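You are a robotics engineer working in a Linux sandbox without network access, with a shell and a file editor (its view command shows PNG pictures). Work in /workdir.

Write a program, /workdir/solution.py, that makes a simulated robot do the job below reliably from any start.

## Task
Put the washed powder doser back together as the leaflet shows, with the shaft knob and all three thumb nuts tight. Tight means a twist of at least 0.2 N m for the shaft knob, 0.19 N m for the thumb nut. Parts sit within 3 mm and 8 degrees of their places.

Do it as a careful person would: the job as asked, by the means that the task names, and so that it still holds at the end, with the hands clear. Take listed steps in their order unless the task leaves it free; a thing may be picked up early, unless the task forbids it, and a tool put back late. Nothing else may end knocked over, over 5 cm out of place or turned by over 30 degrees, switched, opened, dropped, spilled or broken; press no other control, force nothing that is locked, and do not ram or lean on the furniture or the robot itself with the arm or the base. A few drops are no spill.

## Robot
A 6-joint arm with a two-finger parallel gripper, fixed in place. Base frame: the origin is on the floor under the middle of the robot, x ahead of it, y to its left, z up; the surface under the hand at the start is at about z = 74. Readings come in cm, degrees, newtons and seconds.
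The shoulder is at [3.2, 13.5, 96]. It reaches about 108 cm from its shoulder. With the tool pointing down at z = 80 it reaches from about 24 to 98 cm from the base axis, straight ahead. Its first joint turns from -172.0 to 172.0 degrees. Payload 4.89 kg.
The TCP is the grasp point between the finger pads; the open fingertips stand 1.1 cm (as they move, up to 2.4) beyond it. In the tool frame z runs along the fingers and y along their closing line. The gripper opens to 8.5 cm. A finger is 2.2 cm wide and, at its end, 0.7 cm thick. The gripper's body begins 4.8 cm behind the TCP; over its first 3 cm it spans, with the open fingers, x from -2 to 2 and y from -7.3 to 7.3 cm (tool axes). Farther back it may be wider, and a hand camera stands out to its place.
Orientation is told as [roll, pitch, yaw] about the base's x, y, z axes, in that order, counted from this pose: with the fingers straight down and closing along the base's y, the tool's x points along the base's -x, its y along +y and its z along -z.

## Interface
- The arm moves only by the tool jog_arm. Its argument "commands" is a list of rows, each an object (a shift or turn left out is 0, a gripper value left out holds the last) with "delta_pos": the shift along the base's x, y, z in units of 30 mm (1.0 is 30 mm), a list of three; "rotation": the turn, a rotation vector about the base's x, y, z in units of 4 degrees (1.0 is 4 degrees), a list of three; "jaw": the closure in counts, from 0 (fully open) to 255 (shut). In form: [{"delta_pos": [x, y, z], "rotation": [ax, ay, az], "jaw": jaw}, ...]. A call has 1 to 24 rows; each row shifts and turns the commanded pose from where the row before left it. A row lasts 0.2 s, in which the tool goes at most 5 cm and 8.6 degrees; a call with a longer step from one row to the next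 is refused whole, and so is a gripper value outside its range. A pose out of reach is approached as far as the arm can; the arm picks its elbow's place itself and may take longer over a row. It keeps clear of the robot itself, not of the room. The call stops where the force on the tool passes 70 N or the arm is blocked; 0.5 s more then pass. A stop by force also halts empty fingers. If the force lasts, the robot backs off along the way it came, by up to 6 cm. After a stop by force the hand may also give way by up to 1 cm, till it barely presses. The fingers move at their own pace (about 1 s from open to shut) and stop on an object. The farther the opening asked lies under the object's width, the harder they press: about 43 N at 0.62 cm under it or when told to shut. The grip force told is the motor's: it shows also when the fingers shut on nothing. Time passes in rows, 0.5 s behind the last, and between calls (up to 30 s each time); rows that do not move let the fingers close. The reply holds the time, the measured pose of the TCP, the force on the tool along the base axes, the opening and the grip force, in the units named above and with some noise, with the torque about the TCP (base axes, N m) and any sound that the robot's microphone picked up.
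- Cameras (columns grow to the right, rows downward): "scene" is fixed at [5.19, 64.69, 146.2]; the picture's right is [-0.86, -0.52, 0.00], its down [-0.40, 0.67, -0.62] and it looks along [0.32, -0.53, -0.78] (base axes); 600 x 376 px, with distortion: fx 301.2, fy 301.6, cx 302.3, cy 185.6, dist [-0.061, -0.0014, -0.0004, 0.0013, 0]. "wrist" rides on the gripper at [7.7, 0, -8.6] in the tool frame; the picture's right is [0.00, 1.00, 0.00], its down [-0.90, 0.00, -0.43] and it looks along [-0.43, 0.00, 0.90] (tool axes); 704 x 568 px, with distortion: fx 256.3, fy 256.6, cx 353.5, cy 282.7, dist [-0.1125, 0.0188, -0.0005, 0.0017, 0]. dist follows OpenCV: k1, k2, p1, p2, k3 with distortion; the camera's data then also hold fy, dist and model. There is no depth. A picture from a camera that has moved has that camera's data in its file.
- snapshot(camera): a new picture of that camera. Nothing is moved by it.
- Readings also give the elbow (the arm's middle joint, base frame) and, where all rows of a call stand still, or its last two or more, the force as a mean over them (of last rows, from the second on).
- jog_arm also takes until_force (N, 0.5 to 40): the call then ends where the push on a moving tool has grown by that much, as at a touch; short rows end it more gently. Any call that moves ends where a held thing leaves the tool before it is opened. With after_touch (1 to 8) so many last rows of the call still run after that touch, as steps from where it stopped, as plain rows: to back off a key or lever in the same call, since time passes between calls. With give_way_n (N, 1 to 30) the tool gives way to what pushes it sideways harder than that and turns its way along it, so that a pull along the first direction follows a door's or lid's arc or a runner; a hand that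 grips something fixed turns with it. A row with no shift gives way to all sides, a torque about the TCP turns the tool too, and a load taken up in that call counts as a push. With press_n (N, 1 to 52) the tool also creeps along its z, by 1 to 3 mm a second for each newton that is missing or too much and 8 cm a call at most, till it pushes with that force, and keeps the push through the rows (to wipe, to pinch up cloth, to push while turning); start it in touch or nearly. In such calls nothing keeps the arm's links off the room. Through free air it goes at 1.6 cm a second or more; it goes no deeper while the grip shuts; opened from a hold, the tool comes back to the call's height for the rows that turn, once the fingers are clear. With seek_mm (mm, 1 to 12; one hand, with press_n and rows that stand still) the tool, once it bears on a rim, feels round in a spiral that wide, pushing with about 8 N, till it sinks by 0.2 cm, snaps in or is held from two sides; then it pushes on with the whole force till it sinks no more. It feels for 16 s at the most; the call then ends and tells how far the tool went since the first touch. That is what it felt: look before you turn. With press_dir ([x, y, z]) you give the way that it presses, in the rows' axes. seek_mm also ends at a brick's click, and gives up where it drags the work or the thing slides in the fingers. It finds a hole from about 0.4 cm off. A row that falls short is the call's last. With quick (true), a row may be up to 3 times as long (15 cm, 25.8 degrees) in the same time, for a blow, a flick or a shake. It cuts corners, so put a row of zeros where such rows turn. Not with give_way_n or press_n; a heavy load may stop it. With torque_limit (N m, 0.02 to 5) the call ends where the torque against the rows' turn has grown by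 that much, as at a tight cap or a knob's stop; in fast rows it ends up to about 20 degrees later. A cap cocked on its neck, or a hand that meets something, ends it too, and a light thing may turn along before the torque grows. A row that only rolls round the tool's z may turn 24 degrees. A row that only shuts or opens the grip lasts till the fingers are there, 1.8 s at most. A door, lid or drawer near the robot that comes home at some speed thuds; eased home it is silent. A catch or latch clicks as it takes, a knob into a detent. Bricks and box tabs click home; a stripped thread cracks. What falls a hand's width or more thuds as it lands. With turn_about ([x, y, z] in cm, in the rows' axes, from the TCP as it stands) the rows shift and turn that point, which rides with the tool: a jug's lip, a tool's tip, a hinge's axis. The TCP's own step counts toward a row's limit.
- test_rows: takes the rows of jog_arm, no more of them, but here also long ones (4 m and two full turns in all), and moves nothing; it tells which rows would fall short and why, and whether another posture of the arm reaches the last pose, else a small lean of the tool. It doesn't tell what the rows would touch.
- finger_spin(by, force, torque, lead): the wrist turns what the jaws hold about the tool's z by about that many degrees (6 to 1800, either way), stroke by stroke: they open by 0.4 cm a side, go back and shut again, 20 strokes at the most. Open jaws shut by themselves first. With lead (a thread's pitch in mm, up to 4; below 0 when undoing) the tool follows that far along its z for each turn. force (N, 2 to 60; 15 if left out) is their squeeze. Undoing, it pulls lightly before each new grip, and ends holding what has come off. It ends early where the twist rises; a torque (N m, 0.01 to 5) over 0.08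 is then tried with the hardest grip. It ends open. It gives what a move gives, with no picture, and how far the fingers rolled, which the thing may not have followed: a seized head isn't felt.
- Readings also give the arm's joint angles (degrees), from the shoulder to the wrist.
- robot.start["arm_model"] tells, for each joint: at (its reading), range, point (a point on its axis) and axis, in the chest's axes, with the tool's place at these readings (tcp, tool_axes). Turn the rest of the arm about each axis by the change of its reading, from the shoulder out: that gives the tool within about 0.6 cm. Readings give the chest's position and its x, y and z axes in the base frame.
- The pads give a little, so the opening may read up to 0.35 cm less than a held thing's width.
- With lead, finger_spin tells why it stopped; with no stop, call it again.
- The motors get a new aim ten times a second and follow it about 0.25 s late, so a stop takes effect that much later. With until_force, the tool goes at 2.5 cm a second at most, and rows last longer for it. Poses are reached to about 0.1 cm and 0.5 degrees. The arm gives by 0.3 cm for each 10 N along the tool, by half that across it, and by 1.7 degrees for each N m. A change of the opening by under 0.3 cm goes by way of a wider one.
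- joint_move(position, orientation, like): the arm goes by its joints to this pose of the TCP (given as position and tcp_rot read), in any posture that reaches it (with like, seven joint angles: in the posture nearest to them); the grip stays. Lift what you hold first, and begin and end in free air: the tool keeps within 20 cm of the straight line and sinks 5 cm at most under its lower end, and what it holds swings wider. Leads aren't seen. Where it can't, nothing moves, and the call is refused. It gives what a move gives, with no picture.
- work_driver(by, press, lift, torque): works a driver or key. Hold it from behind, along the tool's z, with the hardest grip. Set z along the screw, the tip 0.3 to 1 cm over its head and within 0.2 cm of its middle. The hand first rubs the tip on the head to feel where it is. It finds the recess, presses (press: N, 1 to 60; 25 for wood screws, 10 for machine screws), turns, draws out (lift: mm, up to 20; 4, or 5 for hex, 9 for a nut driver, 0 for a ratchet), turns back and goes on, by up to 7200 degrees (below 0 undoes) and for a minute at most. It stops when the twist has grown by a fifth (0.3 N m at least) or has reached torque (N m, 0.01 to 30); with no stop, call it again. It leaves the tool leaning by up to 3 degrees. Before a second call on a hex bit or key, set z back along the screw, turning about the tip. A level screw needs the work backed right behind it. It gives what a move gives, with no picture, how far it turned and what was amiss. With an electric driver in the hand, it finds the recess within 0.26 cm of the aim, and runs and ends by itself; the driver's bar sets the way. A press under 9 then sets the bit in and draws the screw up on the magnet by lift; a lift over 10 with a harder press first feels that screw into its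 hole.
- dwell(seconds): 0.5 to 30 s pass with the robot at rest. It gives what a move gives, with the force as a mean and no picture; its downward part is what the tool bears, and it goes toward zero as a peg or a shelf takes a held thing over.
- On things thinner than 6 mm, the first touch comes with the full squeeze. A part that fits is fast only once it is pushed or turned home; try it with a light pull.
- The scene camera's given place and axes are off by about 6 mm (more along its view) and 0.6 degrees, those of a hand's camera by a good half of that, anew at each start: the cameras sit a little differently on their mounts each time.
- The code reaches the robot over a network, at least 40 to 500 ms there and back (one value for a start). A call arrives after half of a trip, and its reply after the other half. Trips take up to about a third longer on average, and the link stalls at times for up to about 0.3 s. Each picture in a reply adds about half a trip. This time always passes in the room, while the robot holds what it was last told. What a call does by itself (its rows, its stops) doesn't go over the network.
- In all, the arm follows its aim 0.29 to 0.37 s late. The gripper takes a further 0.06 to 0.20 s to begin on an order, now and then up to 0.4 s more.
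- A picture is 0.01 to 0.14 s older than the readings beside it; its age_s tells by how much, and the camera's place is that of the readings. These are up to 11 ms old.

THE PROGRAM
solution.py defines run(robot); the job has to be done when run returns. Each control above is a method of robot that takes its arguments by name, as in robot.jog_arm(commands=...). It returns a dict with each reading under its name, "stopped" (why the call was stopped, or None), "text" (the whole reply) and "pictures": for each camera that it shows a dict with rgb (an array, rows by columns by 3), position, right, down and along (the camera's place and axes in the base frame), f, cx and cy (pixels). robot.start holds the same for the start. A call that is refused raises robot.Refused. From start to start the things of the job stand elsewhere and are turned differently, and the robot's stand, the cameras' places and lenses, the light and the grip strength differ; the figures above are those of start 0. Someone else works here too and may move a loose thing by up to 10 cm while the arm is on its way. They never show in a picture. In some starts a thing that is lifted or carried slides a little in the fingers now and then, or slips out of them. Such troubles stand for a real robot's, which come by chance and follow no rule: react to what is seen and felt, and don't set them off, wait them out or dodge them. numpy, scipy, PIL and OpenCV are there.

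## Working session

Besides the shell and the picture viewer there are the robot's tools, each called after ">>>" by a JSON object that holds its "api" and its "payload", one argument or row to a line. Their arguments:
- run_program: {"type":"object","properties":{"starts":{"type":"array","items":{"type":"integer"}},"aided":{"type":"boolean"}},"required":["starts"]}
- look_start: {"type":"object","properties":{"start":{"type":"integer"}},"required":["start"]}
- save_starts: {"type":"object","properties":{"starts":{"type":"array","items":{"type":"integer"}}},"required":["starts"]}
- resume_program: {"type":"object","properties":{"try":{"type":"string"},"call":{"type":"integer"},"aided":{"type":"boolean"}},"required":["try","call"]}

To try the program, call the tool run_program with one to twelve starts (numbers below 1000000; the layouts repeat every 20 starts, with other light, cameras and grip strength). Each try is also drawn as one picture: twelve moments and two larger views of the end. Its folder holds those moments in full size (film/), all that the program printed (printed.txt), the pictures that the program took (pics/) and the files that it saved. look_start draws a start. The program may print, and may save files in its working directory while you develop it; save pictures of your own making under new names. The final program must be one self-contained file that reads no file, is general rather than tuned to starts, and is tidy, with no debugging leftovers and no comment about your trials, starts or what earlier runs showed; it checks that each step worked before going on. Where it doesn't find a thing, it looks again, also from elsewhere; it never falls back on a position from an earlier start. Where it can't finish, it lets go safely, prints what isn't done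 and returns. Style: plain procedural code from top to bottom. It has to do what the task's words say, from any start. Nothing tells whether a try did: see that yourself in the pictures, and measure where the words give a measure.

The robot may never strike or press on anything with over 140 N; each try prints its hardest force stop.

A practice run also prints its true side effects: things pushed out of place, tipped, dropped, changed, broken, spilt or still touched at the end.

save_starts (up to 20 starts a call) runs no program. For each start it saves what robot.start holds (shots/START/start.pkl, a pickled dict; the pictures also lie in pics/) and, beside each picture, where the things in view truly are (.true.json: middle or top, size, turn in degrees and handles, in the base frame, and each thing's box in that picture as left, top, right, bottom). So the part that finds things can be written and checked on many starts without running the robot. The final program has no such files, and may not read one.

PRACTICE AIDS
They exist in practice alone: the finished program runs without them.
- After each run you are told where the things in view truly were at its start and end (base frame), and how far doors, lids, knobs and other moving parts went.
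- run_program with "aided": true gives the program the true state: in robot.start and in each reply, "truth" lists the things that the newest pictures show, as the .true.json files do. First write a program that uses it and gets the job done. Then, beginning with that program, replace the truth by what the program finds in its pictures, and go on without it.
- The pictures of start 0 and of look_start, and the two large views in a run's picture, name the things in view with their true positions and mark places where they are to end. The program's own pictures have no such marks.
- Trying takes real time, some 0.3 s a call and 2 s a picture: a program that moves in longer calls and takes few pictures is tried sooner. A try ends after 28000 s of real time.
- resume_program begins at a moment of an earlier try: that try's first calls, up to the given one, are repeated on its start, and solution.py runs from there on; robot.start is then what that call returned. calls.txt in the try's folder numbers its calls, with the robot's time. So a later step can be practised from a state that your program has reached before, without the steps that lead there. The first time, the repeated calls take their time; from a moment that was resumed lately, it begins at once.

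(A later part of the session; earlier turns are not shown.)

View /workdir/tmp/sc0.png

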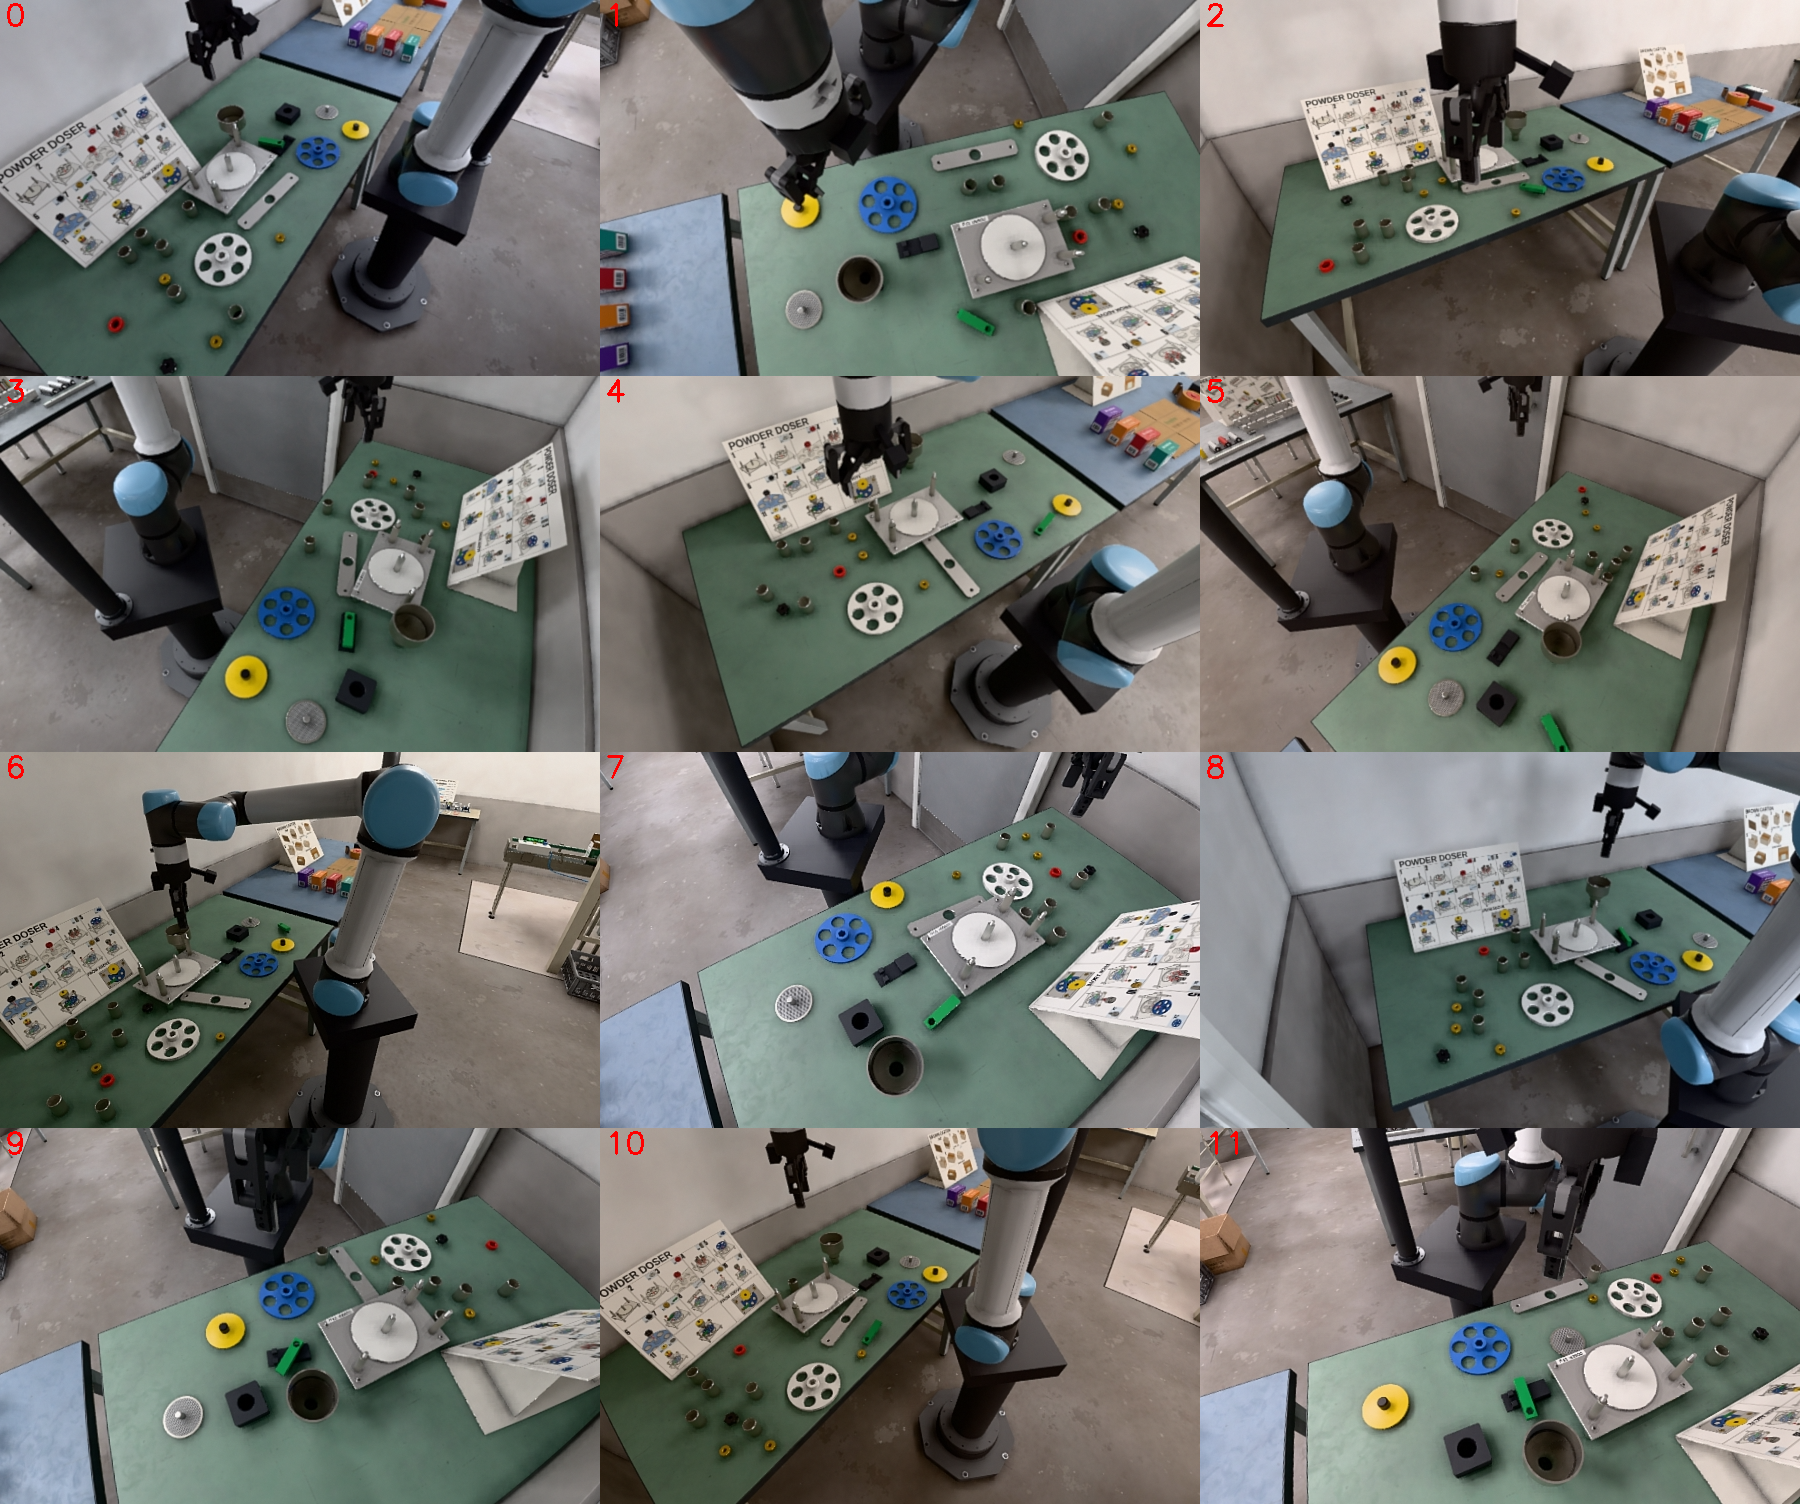

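View /workdir/tmp/wr0.png

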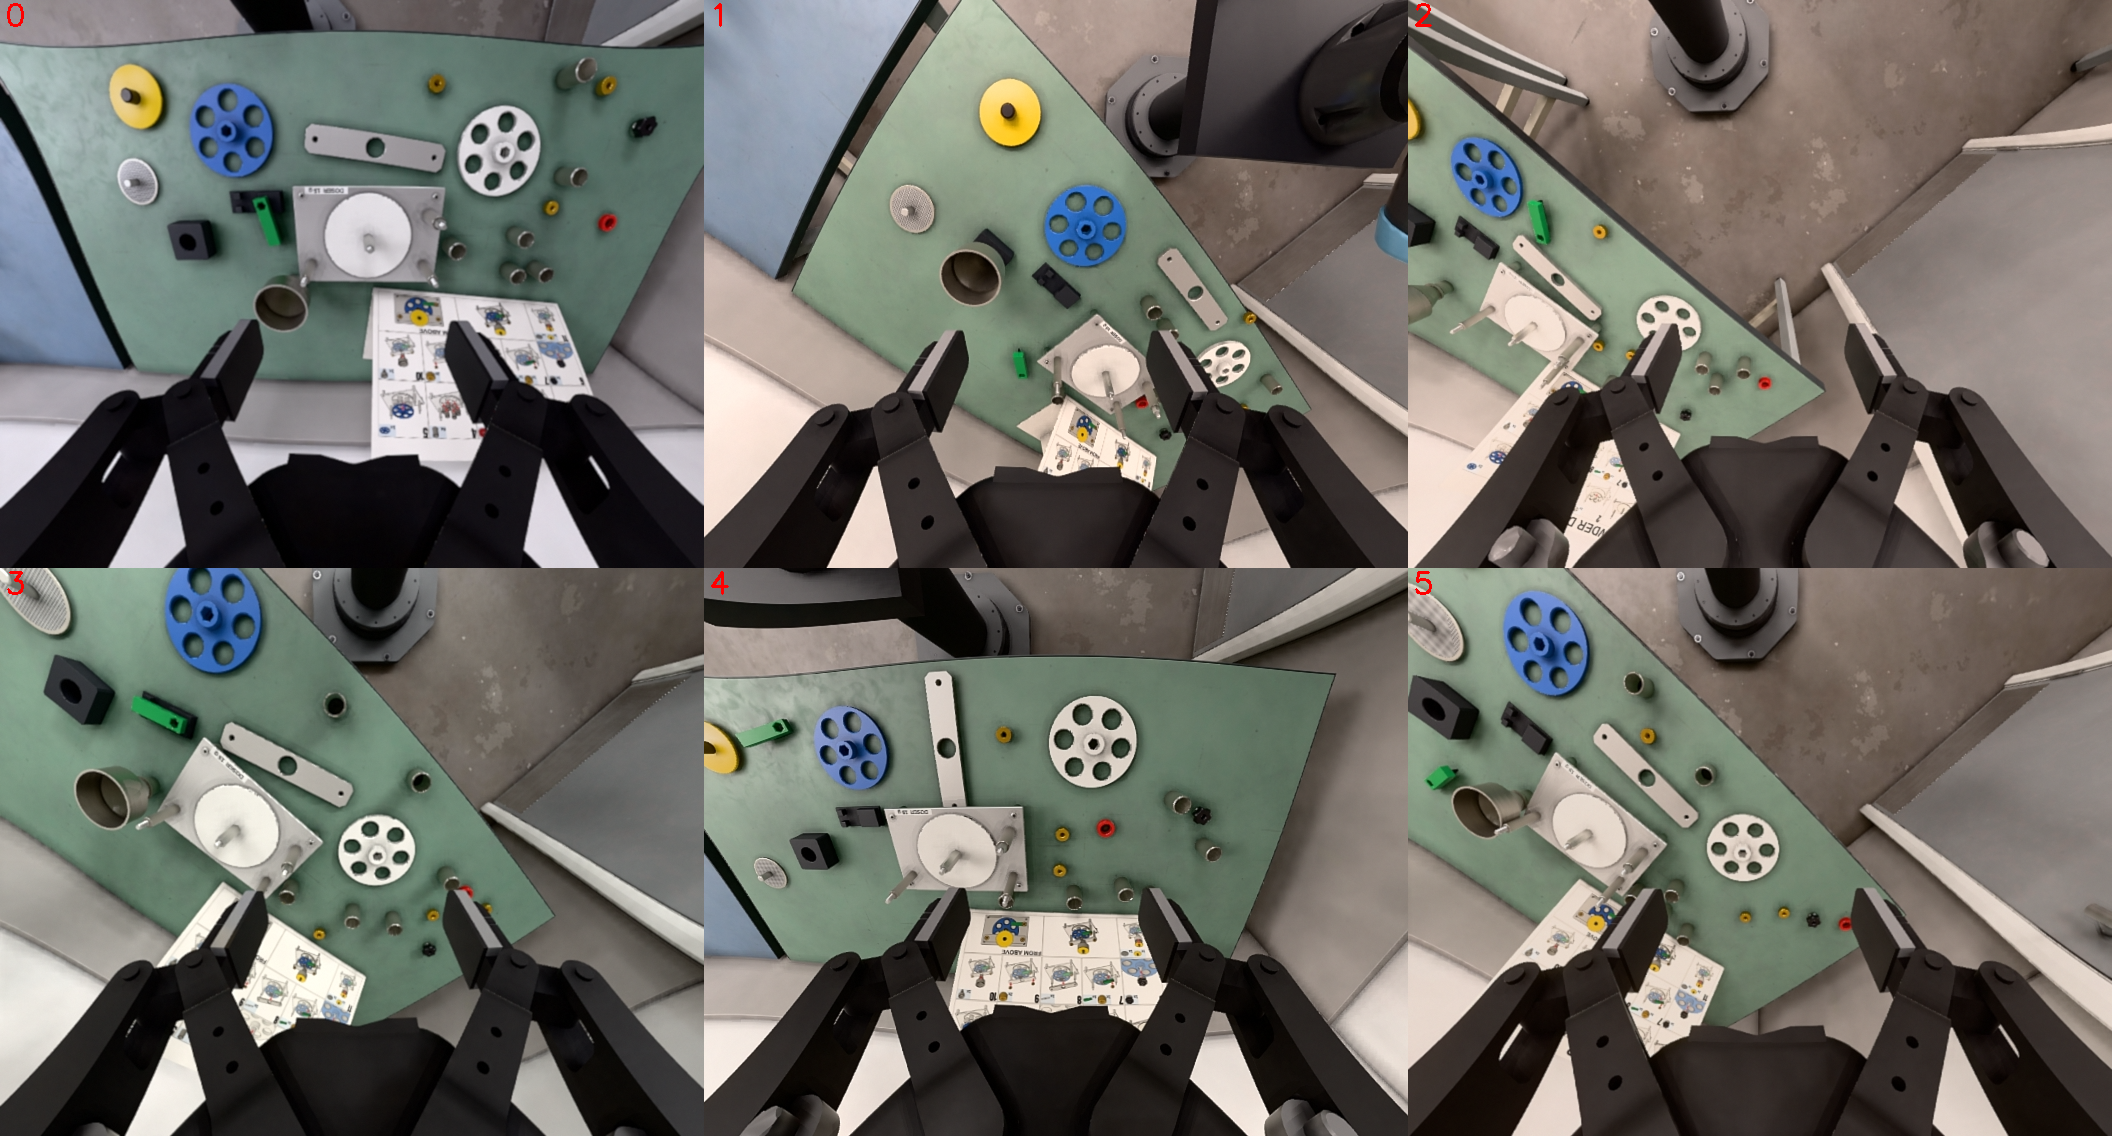

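View /workdir/tmp/sc1.png

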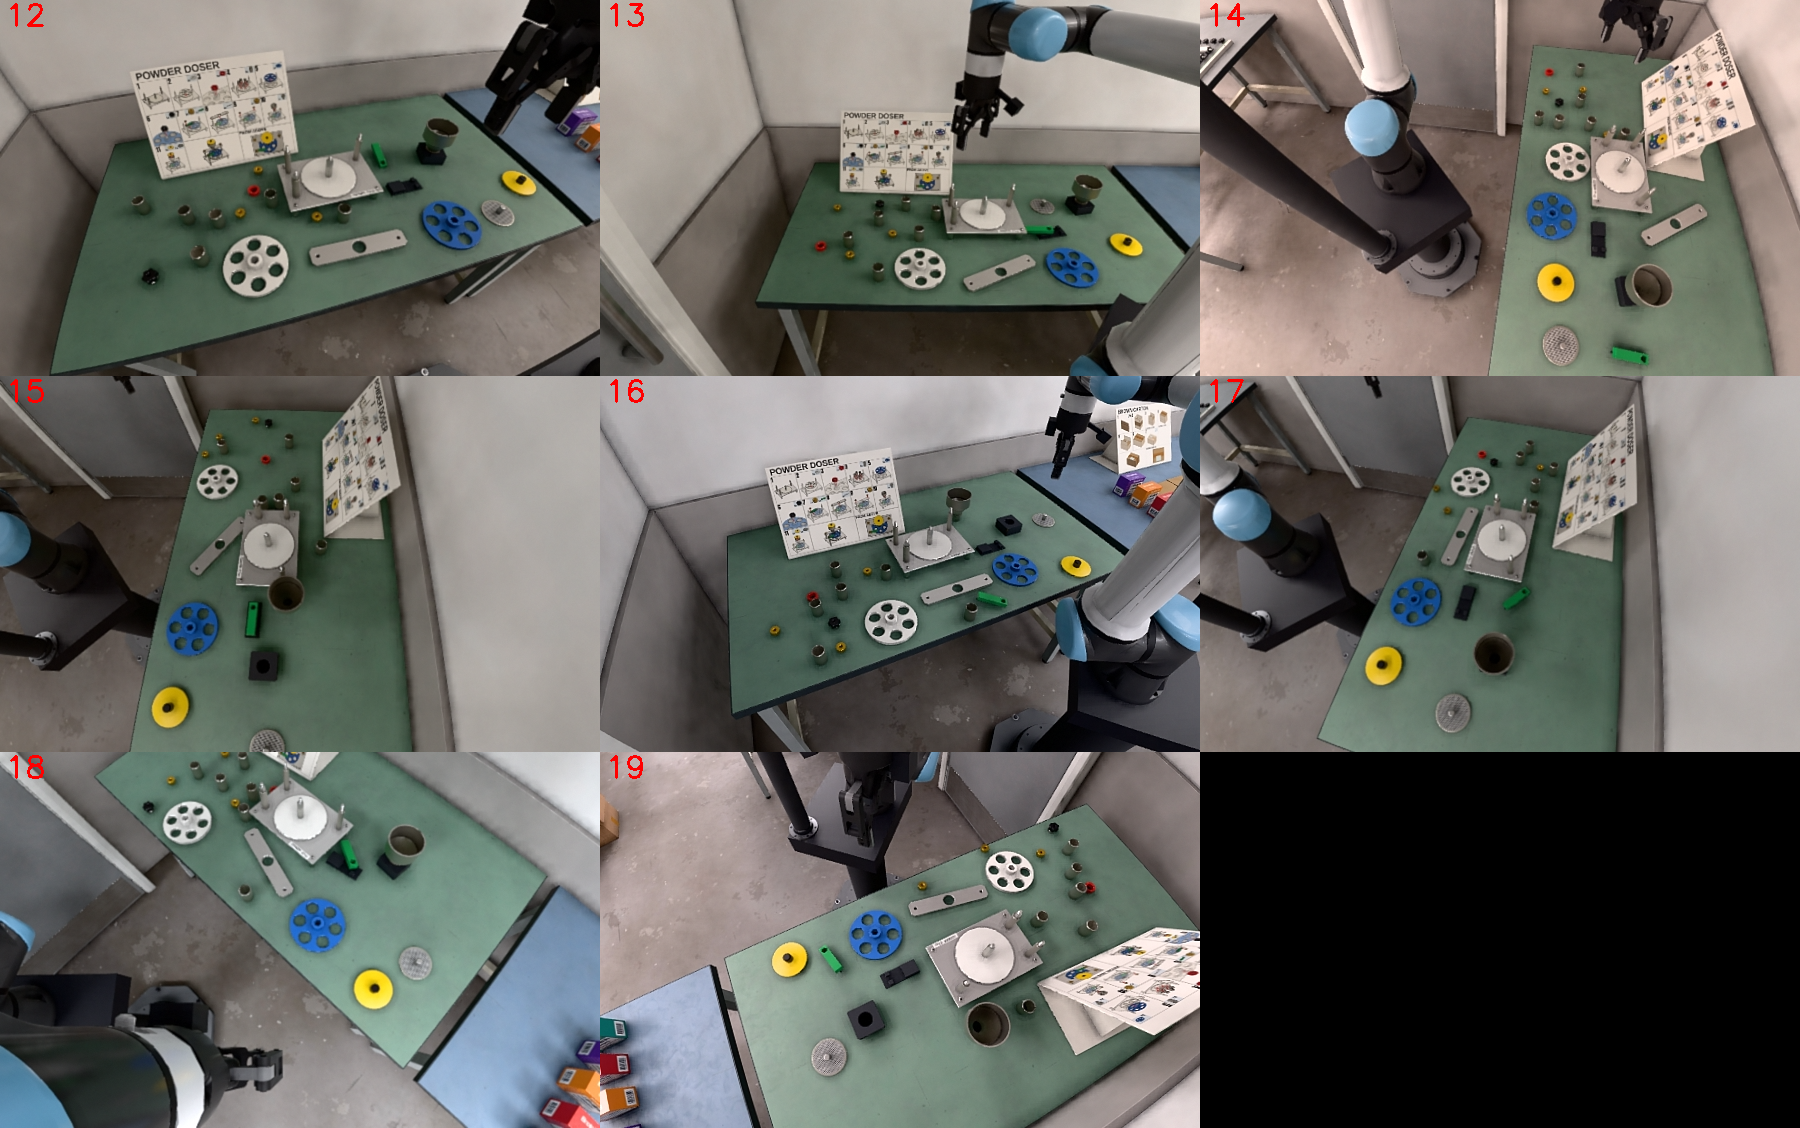

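```bash
cd /workdir; cat > tmp/tr.py <<'E'
import json
D={}
for i in range(20):
    seen={}
    for c in ['scene','wrist']:
        for t in json.load(open(f'shots/{i}/pics/000_{c}.true.json'))['things']:
            seen[(t['name'],tuple(t['centre']))]=t
    for (n,c),t in seen.items():
        D.setdefault(n,[]).append((i,t))
for n,L in D.items():
    print(n, len(L), set(tuple(t['size']) for i,t in L))
    if n in('dosing sleeve','thumb nut'):
        print('  ',set((t['tilt'],tuple(t['foot_top_z'])) for i,t in L)); continue
    if n in ('powder wiper','hopper bridge','steel hopper'):
      for i,t in L: print('   ',i,t['centre'],t['yaw'],t['tilt'],t['foot_top_z'], {k:v for k,v in t.items() if k not in('name','centre','size','yaw','tilt','foot_top_z','box')})
    else: print('  ',set((t['tilt'],tuple(t['foot_top_z'])) for i,t in L))
E
python3 tmp/tr.py
```

```text
white dosing disc 20 {(14.4, 14.4, 2.6)}
   {(0, (74.0, 76.6))}
blue dosing disc 20 {(14.4, 14.4, 2.2)}
   {(0, (74.0, 76.2))}
dosing sleeve 120 {(3.2, 3.2, 4.6)}
   {(0, (74.0, 78.6))}
spacer ring 20 {(3.2, 3.0, 1.2)}
   {(0, (74.0, 75.2))}
powder wiper 20 {(8.7, 2.2, 2.4)}
    0 [51.7, 7.1, 75.6] 11.0 5 [74.0, 77.2] {}
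    1 [59.8, -50.0, 75.1] -178.0 13 [72.9, 77.2] {}
    2 [51.5, -23.3, 75.1] 163.0 13 [72.9, 77.2] {}
    3 [44.3, -38.3, 75.7] -118.0 0 [74.5, 76.9] {}
    4 [31.5, -19.5, 75.1] -75.0 13 [72.9, 77.2] {}
    5 [55.0, -56.8, 75.1] 109.0 13 [72.9, 77.2] {}
    6 [12.3, -52.0, 75.1] 103.0 13 [72.9, 77.2] {}
    7 [45.5, -49.5, 75.1] 52.0 13 [72.9, 77.2] {}
    8 [33.6, -45.0, 75.4] -62.0 88 [74.0, 76.9] {}
    9 [30.5, -46.6, 75.7] -100.0 4 [74.2, 77.1] {}
    10 [41.2, -8.8, 75.1] -127.0 13 [72.9, 77.2] {}
    11 [35.6, -42.2, 75.6] 128.0 0 [74.4, 76.8] {}
    12 [75.9, 10.9, 75.1] -4.0 13 [72.9, 77.2] {}
    13 [43.2, -32.8, 75.7] 41.0 4 [74.2, 77.2] {}
    14 [25.3, -73.2, 75.1] 130.0 13 [72.9, 77.2] {}
    15 [38.5, -47.6, 75.7] -135.0 0 [74.5, 76.9] {}
    16 [39.1, -14.2, 75.1] 13.0 13 [72.9, 77.2] {}
    17 [56.8, -45.2, 75.1] -171.0 13 [72.9, 77.2] {}
    18 [48.5, -79.6, 75.6] 12.0 7 [73.9, 77.2] {}
    19 [14.9, -51.2, 75.1] -32.0 13 [72.9, 77.2] {}
hopper bridge 20 {(23.2, 4.4, 1.0)}
    0 [39.6, 26.0, 74.5] -98.0 0 [74.0, 75.0] {}
    1 [41.6, -13.6, 74.5] 44.0 0 [74.0, 75.0] {}
    2 [64.1, -24.2, 74.5] -143.0 0 [74.0, 75.0] {}
    3 [53.2, -18.5, 74.5] -118.0 0 [74.0, 75.0] {}
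    4 [36.1, 14.6, 74.5] 0.0 0 [74.0, 75.0] {}
    5 [57.3, -12.2, 74.5] -139.0 0 [74.0, 75.0] {}
    6 [44.7, -14.2, 74.5] -25.0 0 [74.0, 75.0] {}
    7 [43.6, -23.6, 74.5] -141.0 0 [74.0, 75.0] {}
    8 [35.0, -24.0, 74.5] -20.0 0 [74.0, 75.0] {}
    9 [39.1, -18.9, 74.5] -45.0 0 [74.0, 75.0] {}
    10 [49.7, -16.0, 74.5] -123.0 0 [74.0, 75.0] {}
    11 [32.0, -11.2, 74.5] 47.0 0 [74.0, 75.0] {}
    12 [48.6, 29.1, 74.5] -92.0 0 [74.0, 75.0] {}
    13 [43.3, -10.3, 74.5] -111.0 0 [74.0, 75.0] {}
    14 [61.6, -59.6, 74.5] 167.0 0 [74.0, 75.0] {}
    15 [45.5, -22.4, 74.5] 10.0 0 [74.0, 75.0] {}
    16 [49.5, -15.2, 74.5] -136.0 0 [74.0, 75.0] {}
    17 [53.6, -16.8, 74.5] -140.0 0 [74.0, 75.0] {}
    18 [47.7, -57.0, 74.5] 27.0 0 [74.0, 75.0] {}
    19 [39.5, -24.0, 74.5] -145.0 0 [74.0, 75.0] {}
steel hopper 20 {(9.2, 9.2, 11.3)}
    0 [64.3, 10.4, 79.6] -153.0 0 [74.0, 85.3] {}
    1 [33.6, -54.4, 80.2] -135.0 0 [74.6, 85.9] {}
    2 [66.1, -57.3, 79.6] -114.0 0 [74.0, 85.3] {}
    3 [55.6, -44.6, 79.6] 72.0 0 [74.0, 85.3] {}
    4 [78.1, 1.0, 79.6] -81.0 0 [74.0, 85.3] {}
    5 [60.0, -39.2, 79.6] 61.0 0 [74.0, 85.3] {}
    6 [55.6, -45.0, 79.6] -39.0 0 [74.0, 85.3] {}
    7 [38.4, -62.4, 79.6] 131.0 0 [74.0, 85.3] {}
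    8 [46.8, -61.9, 79.6] -50.0 0 [74.0, 85.3] {}
    9 [38.2, -54.7, 79.6] 147.0 0 [74.0, 85.3] {}
    10 [54.1, -49.3, 79.6] -4.0 0 [74.0, 85.3] {}
    11 [43.0, -52.2, 79.6] -19.0 0 [74.0, 85.3] {}
    12 [72.3, -5.4, 80.2] -107.0 0 [74.6, 85.9] {}
    13 [38.8, -56.2, 80.2] -124.0 0 [74.6, 85.9] {}
    14 [36.8, -63.7, 80.2] -126.0 0 [74.6, 85.9] {}
    15 [48.7, -50.7, 79.6] -56.0 0 [74.0, 85.3] {}
    16 [59.6, -50.3, 79.6] -94.0 0 [74.0, 85.3] {}
    17 [43.1, -56.0, 80.2] -130.0 0 [74.6, 85.9] {}
    18 [46.0, -92.2, 80.2] -141.0 0 [74.6, 85.9] {}
    19 [55.2, -55.5, 79.6] 105.0 0 [74.0, 85.3] {}
lump screen 20 {(8.4, 8.4, 3.0)}
   {(0, (74.0, 77.0))}
hopper lid 20 {(9.4, 9.4, 3.1)}
   {(0, (74.0, 77.1))}
shaft knob 20 {(3.4, 3.2, 2.2)}
   {(0, (74.0, 76.2))}
thumb nut 20 {(2.5, 2.4, 1.6)}
   {(0, (74.0, 75.6))}
```

```bash
cd /workdir; cat > tmp/geo.py <<'E'
import pickle, numpy as np, cv2, json
from scipy.spatial.transform import Rotation as Rot
def load(i): return pickle.load(open(f'/workdir/shots/{i}/start.pkl','rb'))
def KD(p): return np.array([[p['f'],0,p['cx']],[0,p['fy'],p['cy']],[0,0,1.]]), np.array(p['dist'],float)
def ray(p,uv):
    K,D=KD(p)
    n=cv2.undistortPointsIter(np.array(uv,float).reshape(-1,1,2),K,D,None,None,(3,50,1e-9)).reshape(-1,2)
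    d=n[:,:1]*np.array(p['right'])+n[:,1:]*np.array(p['down'])+np.array(p['along'])
    return d/np.linalg.norm(d,axis=1,keepdims=True)
def onz(p,uv,z):
    d=ray(p,uv); o=np.array(p['position']); return o+d*((z-o[2])/d[:,2:])
def tri(L):
    A=np.zeros((3,3));b=np.zeros(3)
    for p,uv in L:
        d=ray(p,uv)[0];M=np.eye(3)-np.outer(d,d);A+=M;b+=M@np.array(p['position'])
    return np.linalg.solve(A,b)
E
cat > tmp/a.py <<'E'
import sys; sys.path.insert(0,'tmp')
from geo import *
for i in range(20):
    s=load(i); p=s['pictures']['wrist']
    R=Rot.from_euler('xyz',s['tcp_rot'],degrees=True).as_matrix()@np.diag([-1,1,-1.])
    print(i,(R.T@(p['position']-s['position'])).round(2),(R.T@p['along']).round(3),(R.T@p['right']).round(3), s['pictures']['scene']['f'])
s=load(0); sc=s['pictures']['scene']; w=s['pictures']['wrist']
print(tri([(sc,(197,173)),(w,(373,288))]))
print(tri([(sc,(78,266)),(w,(558,303))]))
print(tri([(sc,(143,84)),(w,(371,459))]))
E
python3 tmp/a.py
```

```text
0 [ 7.61  0.07 -8.58] [-0.43  -0.     0.903] [0.002 1.    0.001] 301.2
1 [ 7.7   0.01 -8.61] [-0.429  0.001  0.903] [ 0.002  1.    -0.001] 292.0
2 [ 7.68 -0.03 -8.58] [-0.43   0.001  0.903] [ 0.     1.    -0.001] 285.1
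3 [ 7.68 -0.03 -8.58] [-0.431  0.002  0.903] [ 0.001  1.    -0.002] 307.0
4 [ 7.63 -0.02 -8.55] [-0.431  0.002  0.902] [ 0.001  1.    -0.001] 295.4
5 [ 7.69 -0.05 -8.59] [-0.429 -0.001  0.903] [-0.002  1.    -0.   ] 283.3
6 [ 7.73 -0.01 -8.6 ] [-0.432 -0.002  0.902] [-0.     1.     0.002] 313.0
7 [ 7.7  -0.02 -8.61] [-0.429 -0.001  0.903] [0.    1.    0.001] 258.2
8 [ 7.71 -0.03 -8.57] [-0.429 -0.001  0.903] [0.    1.    0.001] 322.9
9 [ 7.7   0.   -8.56] [-0.431 -0.001  0.902] [0.    1.    0.001] 258.2
10 [ 7.66  0.03 -8.57] [-0.43  -0.002  0.903] [-0.001  1.     0.001] 285.6
11 [ 7.71  0.04 -8.59] [-0.428 -0.     0.904] [-0.001  1.    -0.   ] 278.8
12 [ 7.64  0.02 -8.55] [-0.431  0.001  0.903] [ 0.     1.    -0.001] 261.6
13 [ 7.65 -0.04 -8.59] [-0.431 -0.     0.903] [-0.  1.  0.] 317.6
14 [ 7.7  -0.04 -8.58] [-0.431 -0.001  0.902] [0.    1.    0.002] 265.1
15 [ 7.67  0.02 -8.58] [-0.432  0.     0.902] [ 0.  1. -0.] 258.2
16 [ 7.72 -0.03 -8.58] [-0.429 -0.     0.903] [-0.001  1.     0.   ] 315.6
17 [ 7.73 -0.02 -8.57] [-0.431 -0.     0.902] [0.001 1.    0.001] 258.2
18 [ 7.66  0.03 -8.55] [-0.43   0.     0.903] [0.001 1.    0.   ] 291.0
19 [ 7.65  0.03 -8.58] [-0.43   0.     0.903] [0. 1. 0.] 277.5
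[67.30166985 27.23935811 71.82578757]
[69.10270531 68.72282105 75.59864169]
[ 80.62469992  25.29191596 100.23712502]
```

```bash
cd /workdir; cat > tmp/lib0.py <<'E'
import numpy as np, cv2, pickle, time
from scipy.spatial.transform import Rotation as Rot
DOWN=np.diag([-1.,1,-1])
class S: pass
def upd(r):
    S.r=r; S.p=np.array(r['position'],float); S.R=Rot.from_euler('xyz',r['tcp_rot'],degrees=True).as_matrix()
    return r
def goto(robot,p,R=None,jaw=None,step=4.0,rstep=8.0,hold=0,**kw):
    R=S.R if R is None else R
    dp=np.array(p,float)-S.p; rv=np.degrees(Rot.from_matrix(R@S.R.T).as_rotvec())
    n=max(1,int(np.ceil(max(np.linalg.norm(dp)/step,np.linalg.norm(rv)/rstep))))
    rows=[{'delta_pos':list(dp/n/3),'rotation':list(rv/n/4)} for _ in range(n)]+[{} for _ in range(hold)]
    if jaw is not None: rows[0]['jaw']=jaw
    for k in range(0,len(rows),24):
        r=upd(robot.jog_arm(commands=rows[k:k+24],**kw))
        if r['stopped']: break
    return r
def eul(*a): return Rot.from_euler('xyz',a,degrees=True).as_matrix()
def save(name,obj): pickle.dump(obj,open(name+'.pkl','wb'))
E
cat tmp/lib0.py > solution.py; cat >> solution.py <<'E'
def run(robot):
    upd(robot.start)
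    out=[]
    R=eul(0,-55,0)
    c0=np.array([68.2,27,75.]); up=np.array([.43,0,.9]); n=np.array([-.9,0,.43])
    first=True
    for v,ys in ((21,(8,21,34)),(13,(34,21,8)),(5,(8,21,34))):
        for y in ys:
            cam=c0+up*v+np.array([0,y,0])+n*17
            p=cam-R@DOWN@np.array([7.7,0,-8.6])
            t=time.time()
            r=goto(robot,p,R)
            print('cmd',p.round(2),r['position'],r['tcp_rot'],r['stopped'],list(r['pictures']),time.time()-t)
            if first: print(r['text']); print(r.keys())
            r=robot.snapshot(camera='wrist')
            if first: print(r['text']); print(r.keys())
            first=False
            out.append(r)
    goto(robot,[50,45,112],eul(0,0,0))
    save('leaf',out)
E
```

```text
(no output)
```

>>> {"api": "run_program", "payload": {
  "starts": [0],
  "aided": true
}}

```text
start 0: the program ran to its end; ended at 19 s after 19 calls; force stops 0; side effects: none; picture: runs/003_start0/film.png
truly, at the start (base frame, cm): white dosing disc middle [39.6, 47.3, 75.3], turned -94.0 degrees; blue dosing disc middle [36.7, 1.8, 75.1], turned 87.0 degrees; dosing sleeve middle [27.4, 56.7, 76.3], turned 74.0 degrees; dosing sleeve middle [42.5, 60.5, 76.3], turned 53.0 degrees; dosing sleeve middle [61.1, 54.0, 76.3], turned -167.0 degrees; dosing sleeve middle [53.8, 53.5, 76.3], turned -54.0 degrees; dosing sleeve middle [56.3, 41.1, 76.3], turned 133.0 degrees; dosing sleeve middle [60.7, 59.9, 76.3], turned -114.0 degrees; spacer ring middle [50.6, 73.3, 74.6], turned 169.0 degrees; powder wiper middle [51.7, 7.1, 75.6], turned 11.0 degrees; hopper bridge middle [39.6, 26.0, 74.5], turned -98.0 degrees; steel hopper middle [64.3, 10.4, 79.6], turned -153.0 degrees; lump screen middle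 [43.9, -18.2, 75.5], turned -1.0 degrees; hopper lid middle [30.4, -14.2, 75.5], turned 2.0 degrees; shaft knob middle [33.6, 72.8, 75.1], turned 75.0 degrees; thumb nut middle [48.3, 59.3, 74.8], turned 4.0 degrees
truly, at the end (base frame, cm): white dosing disc middle [39.6, 47.3, 75.3], turned -94.0 degrees; blue dosing disc middle [36.7, 1.8, 75.1], turned 87.0 degrees; dosing sleeve middle [27.4, 56.7, 76.3], turned 74.0 degrees; dosing sleeve middle [42.5, 60.5, 76.3], turned 53.0 degrees; dosing sleeve middle [61.1, 54.0, 76.3], turned -167.0 degrees; dosing sleeve middle [53.8, 53.5, 76.3], turned -54.0 degrees; dosing sleeve middle [56.3, 41.1, 76.3], turned 133.0 degrees; dosing sleeve middle [60.7, 59.9, 76.3], turned -114.0 degrees; spacer ring middle [50.6, 73.3, 74.6], turned 169.0 degrees; powder wiper middle [51.7, 7.1, 75.6], turned 11.0 degrees; hopper bridge middle [39.6, 26.0, 74.5], turned -98.0 degrees; steel hopper middle [64.3, 10.4, 79.6], turned -153.0 degrees; lump screen middle [43.9, -18.2, 75.5], turned -1.0 degrees; hopper lid middle [30.4, -14.2, 75.5], turned 2.0 degrees; shaft knob middle [33.6, 72.8, 75.1], turned 75.0 degrees; thumb nut middle [48.3, 59.3, 74.8], turned 4.0 degrees
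cmd [ 73.39  35.   102.58] [73.29, 35.14, 102.85] [-0.3, -54.7, 0.0] None [] 1.4073002338409424
time_s: 2.5
position: [73.29, 35.14, 102.85]
tcp_rot: [-0.3, -54.7, 0.0]
ft_force: [0.3, 0.3, 0.0]
wrist_torque: [0.02, -0.01, 0.02]
width: 8.52
finger_force: 0.0
joint angles: [23.5, 29.1, 0.0, 99.0, 180.3, 109.2, 14.1]
elbow: [24.7, 8.95, 133.15]
joints allow a turn about the tool's z of: [160.0, -190.0]
chest position: [0.01, -0.0, 96.0]
chest axes: [[1.0, 0.0, 0.0], [0.0, 1.0, 0.0], [0.0, 0.0, 1.0]]
dict_keys(['stopped', 'text', 'time_s', 'position', 'tcp_rot', 'ft_force', 'wrist_torque', 'width', 'finger_force', 'joint angles', 'elbow', "joints allow a turn about the tool's z of", 'chest position', 'chest axes', 'truth', 'pictures'])
taken
dict_keys(['stopped', 'text', 'taken', 'truth', 'pictures'])
cmd [ 73.39  48.   102.58] [73.57, 47.96, 102.51] [0.2, -55.2, 0.1] None [] 0.9223442077636719
cmd [ 73.39  61.   102.58] [73.21, 60.63, 102.5] [0.0, -55.0, 0.0] None [] 1.090470552444458
cmd [69.95 61.   95.38] [70.09, 61.26, 95.25] [0.3, -55.2, -0.1] None [] 0.7220532894134521
cmd [69.95 48.   95.38] [69.96, 47.95, 95.34] [0.1, -54.9, -0.1] None [] 0.8450114727020264
cmd [69.95 35.   95.38] [69.98, 35.0, 95.43] [0.1, -54.9, -0.1] None [] 0.8409349918365479
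cmd [66.51 35.   88.18] [66.42, 35.01, 88.16] [-0.1, -54.8, -0.1] None [] 1.0285370349884033
cmd [66.51 48.   88.18] [66.55, 47.97, 88.15] [-0.6, -55.3, 0.6] None [] 1.1053719520568848
cmd [66.51 61.   88.18] [66.48, 61.12, 88.23] [0.1, -54.9, -0.2] None [] 0.876309871673584
```

```bash
cd /workdir; ls runs/003_start0 runs/003_start0/pics; cat runs/003_start0/calls.txt | head; cat > tmp/a.py <<'E'
import sys; sys.path.insert(0,'tmp')
from geo import *
L=pickle.load(open('runs/003_start0/leaf.pkl','rb'))
ims=[r['pictures']['wrist']['rgb'][:,:,::-1] for r in L]
cv2.imwrite('tmp/v.png',np.vstack([np.hstack(ims[k:k+3]) for k in (0,3,6)]))
print({k:v for k,v in L[0]['pictures']['wrist'].items() if k!='rgb'})
E
python3 tmp/a.py
```

```text
runs/003_start0:
calls.txt
film
film.png
leaf.pkl
pics
printed.txt
solution.py

runs/003_start0/pics:
000_scene.json
000_scene.png
000_wrist.json
000_wrist.png
002_wrist.json
002_wrist.png
004_wrist.json
004_wrist.png
007_wrist.json
007_wrist.png
009_wrist.json
009_wrist.png
011_wrist.json
011_wrist.png
013_wrist.json
013_wrist.png
016_wrist.json
016_wrist.png
018_wrist.json
018_wrist.png
020_wrist.json
020_wrist.png
1 2.5 s jog_arm
2 2.6 s snapshot
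3 4.3 s jog_arm
4 4.4 s snapshot
5 6.0 s jog_arm
6 6.1 s snapshot
7 7.3 s jog_arm
8 7.4 s snapshot
9 9.1 s jog_arm
10 9.2 s snapshot
{'position': array([ 61.88,  35.19, 101.47]), 'right': array([ 0.0019,  1.    , -0.0033]), 'down': array([0.1699, 0.003 , 0.9855]), 'along': array([ 0.9855, -0.0025, -0.1699]), 'f': 256.3, 'cx': 353.5, 'cy': 282.7, 'fy': 256.6, 'dist': array([-0.1125,  0.0188, -0.0005,  0.0017,  0.    ]), 'model': 'radial', 'age_s': 0.022}
```

View /workdir/tmp/v.png

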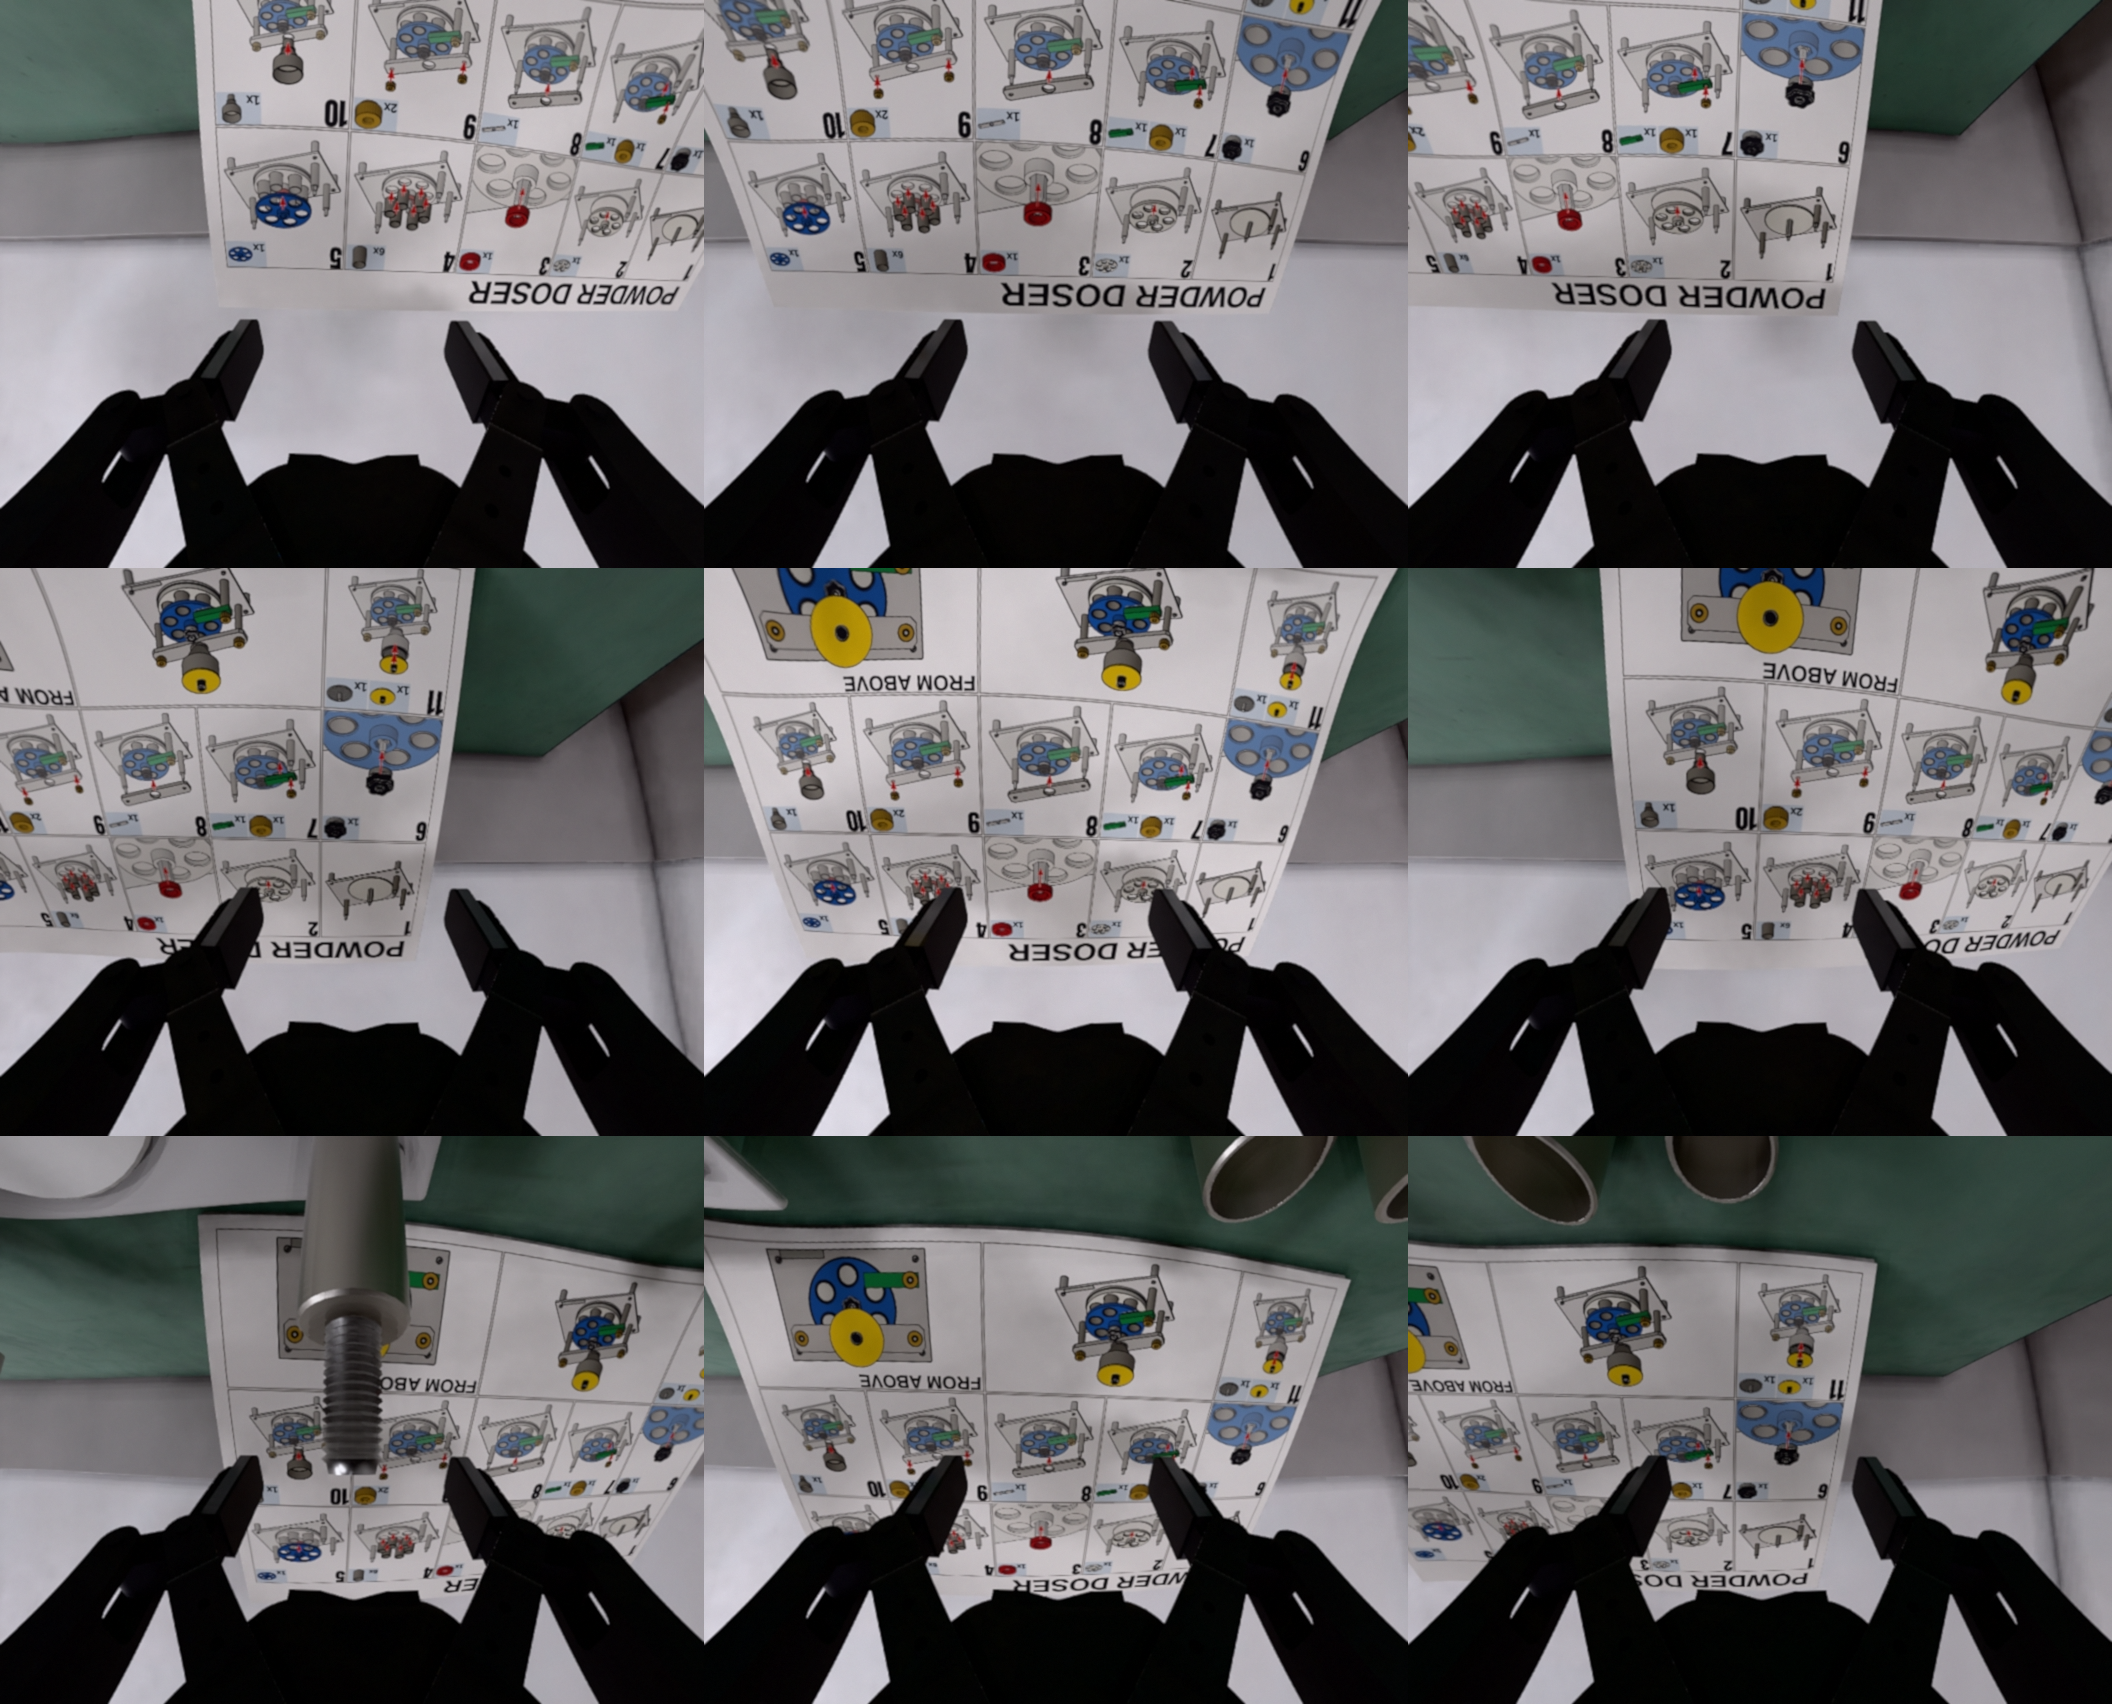

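```bash
cd /workdir; cat > tmp/a.py <<'E'
import sys; sys.path.insert(0,'tmp')
from geo import *
L=pickle.load(open('runs/003_start0/leaf.pkl','rb'))
ims=[r['pictures']['wrist']['rgb'][:,:,::-1] for r in L]
def c(i,x0,y0,x1,y1,s=4):
    im=cv2.resize(ims[i][y0:y1,x0:x1],None,fx=s,fy=s,interpolation=cv2.INTER_CUBIC)[::-1,::-1]
    return np.clip(im*1.5,0,255).astype(np.uint8)
a=np.hstack([c(2,200,0,460,290),c(1,130,0,400,290)])
cv2.imwrite('tmp/v.png',a)
a=np.hstack([c(7,330,100,640,290),c(7,40,100,290,290)])
b=np.hstack([c(8,150,110,460,280),c(0,210,0,460,170)])
cv2.imwrite('tmp/v2.png',np.vstack([a,b]))
E
python3 tmp/a.py
```

```text
(no output)
```

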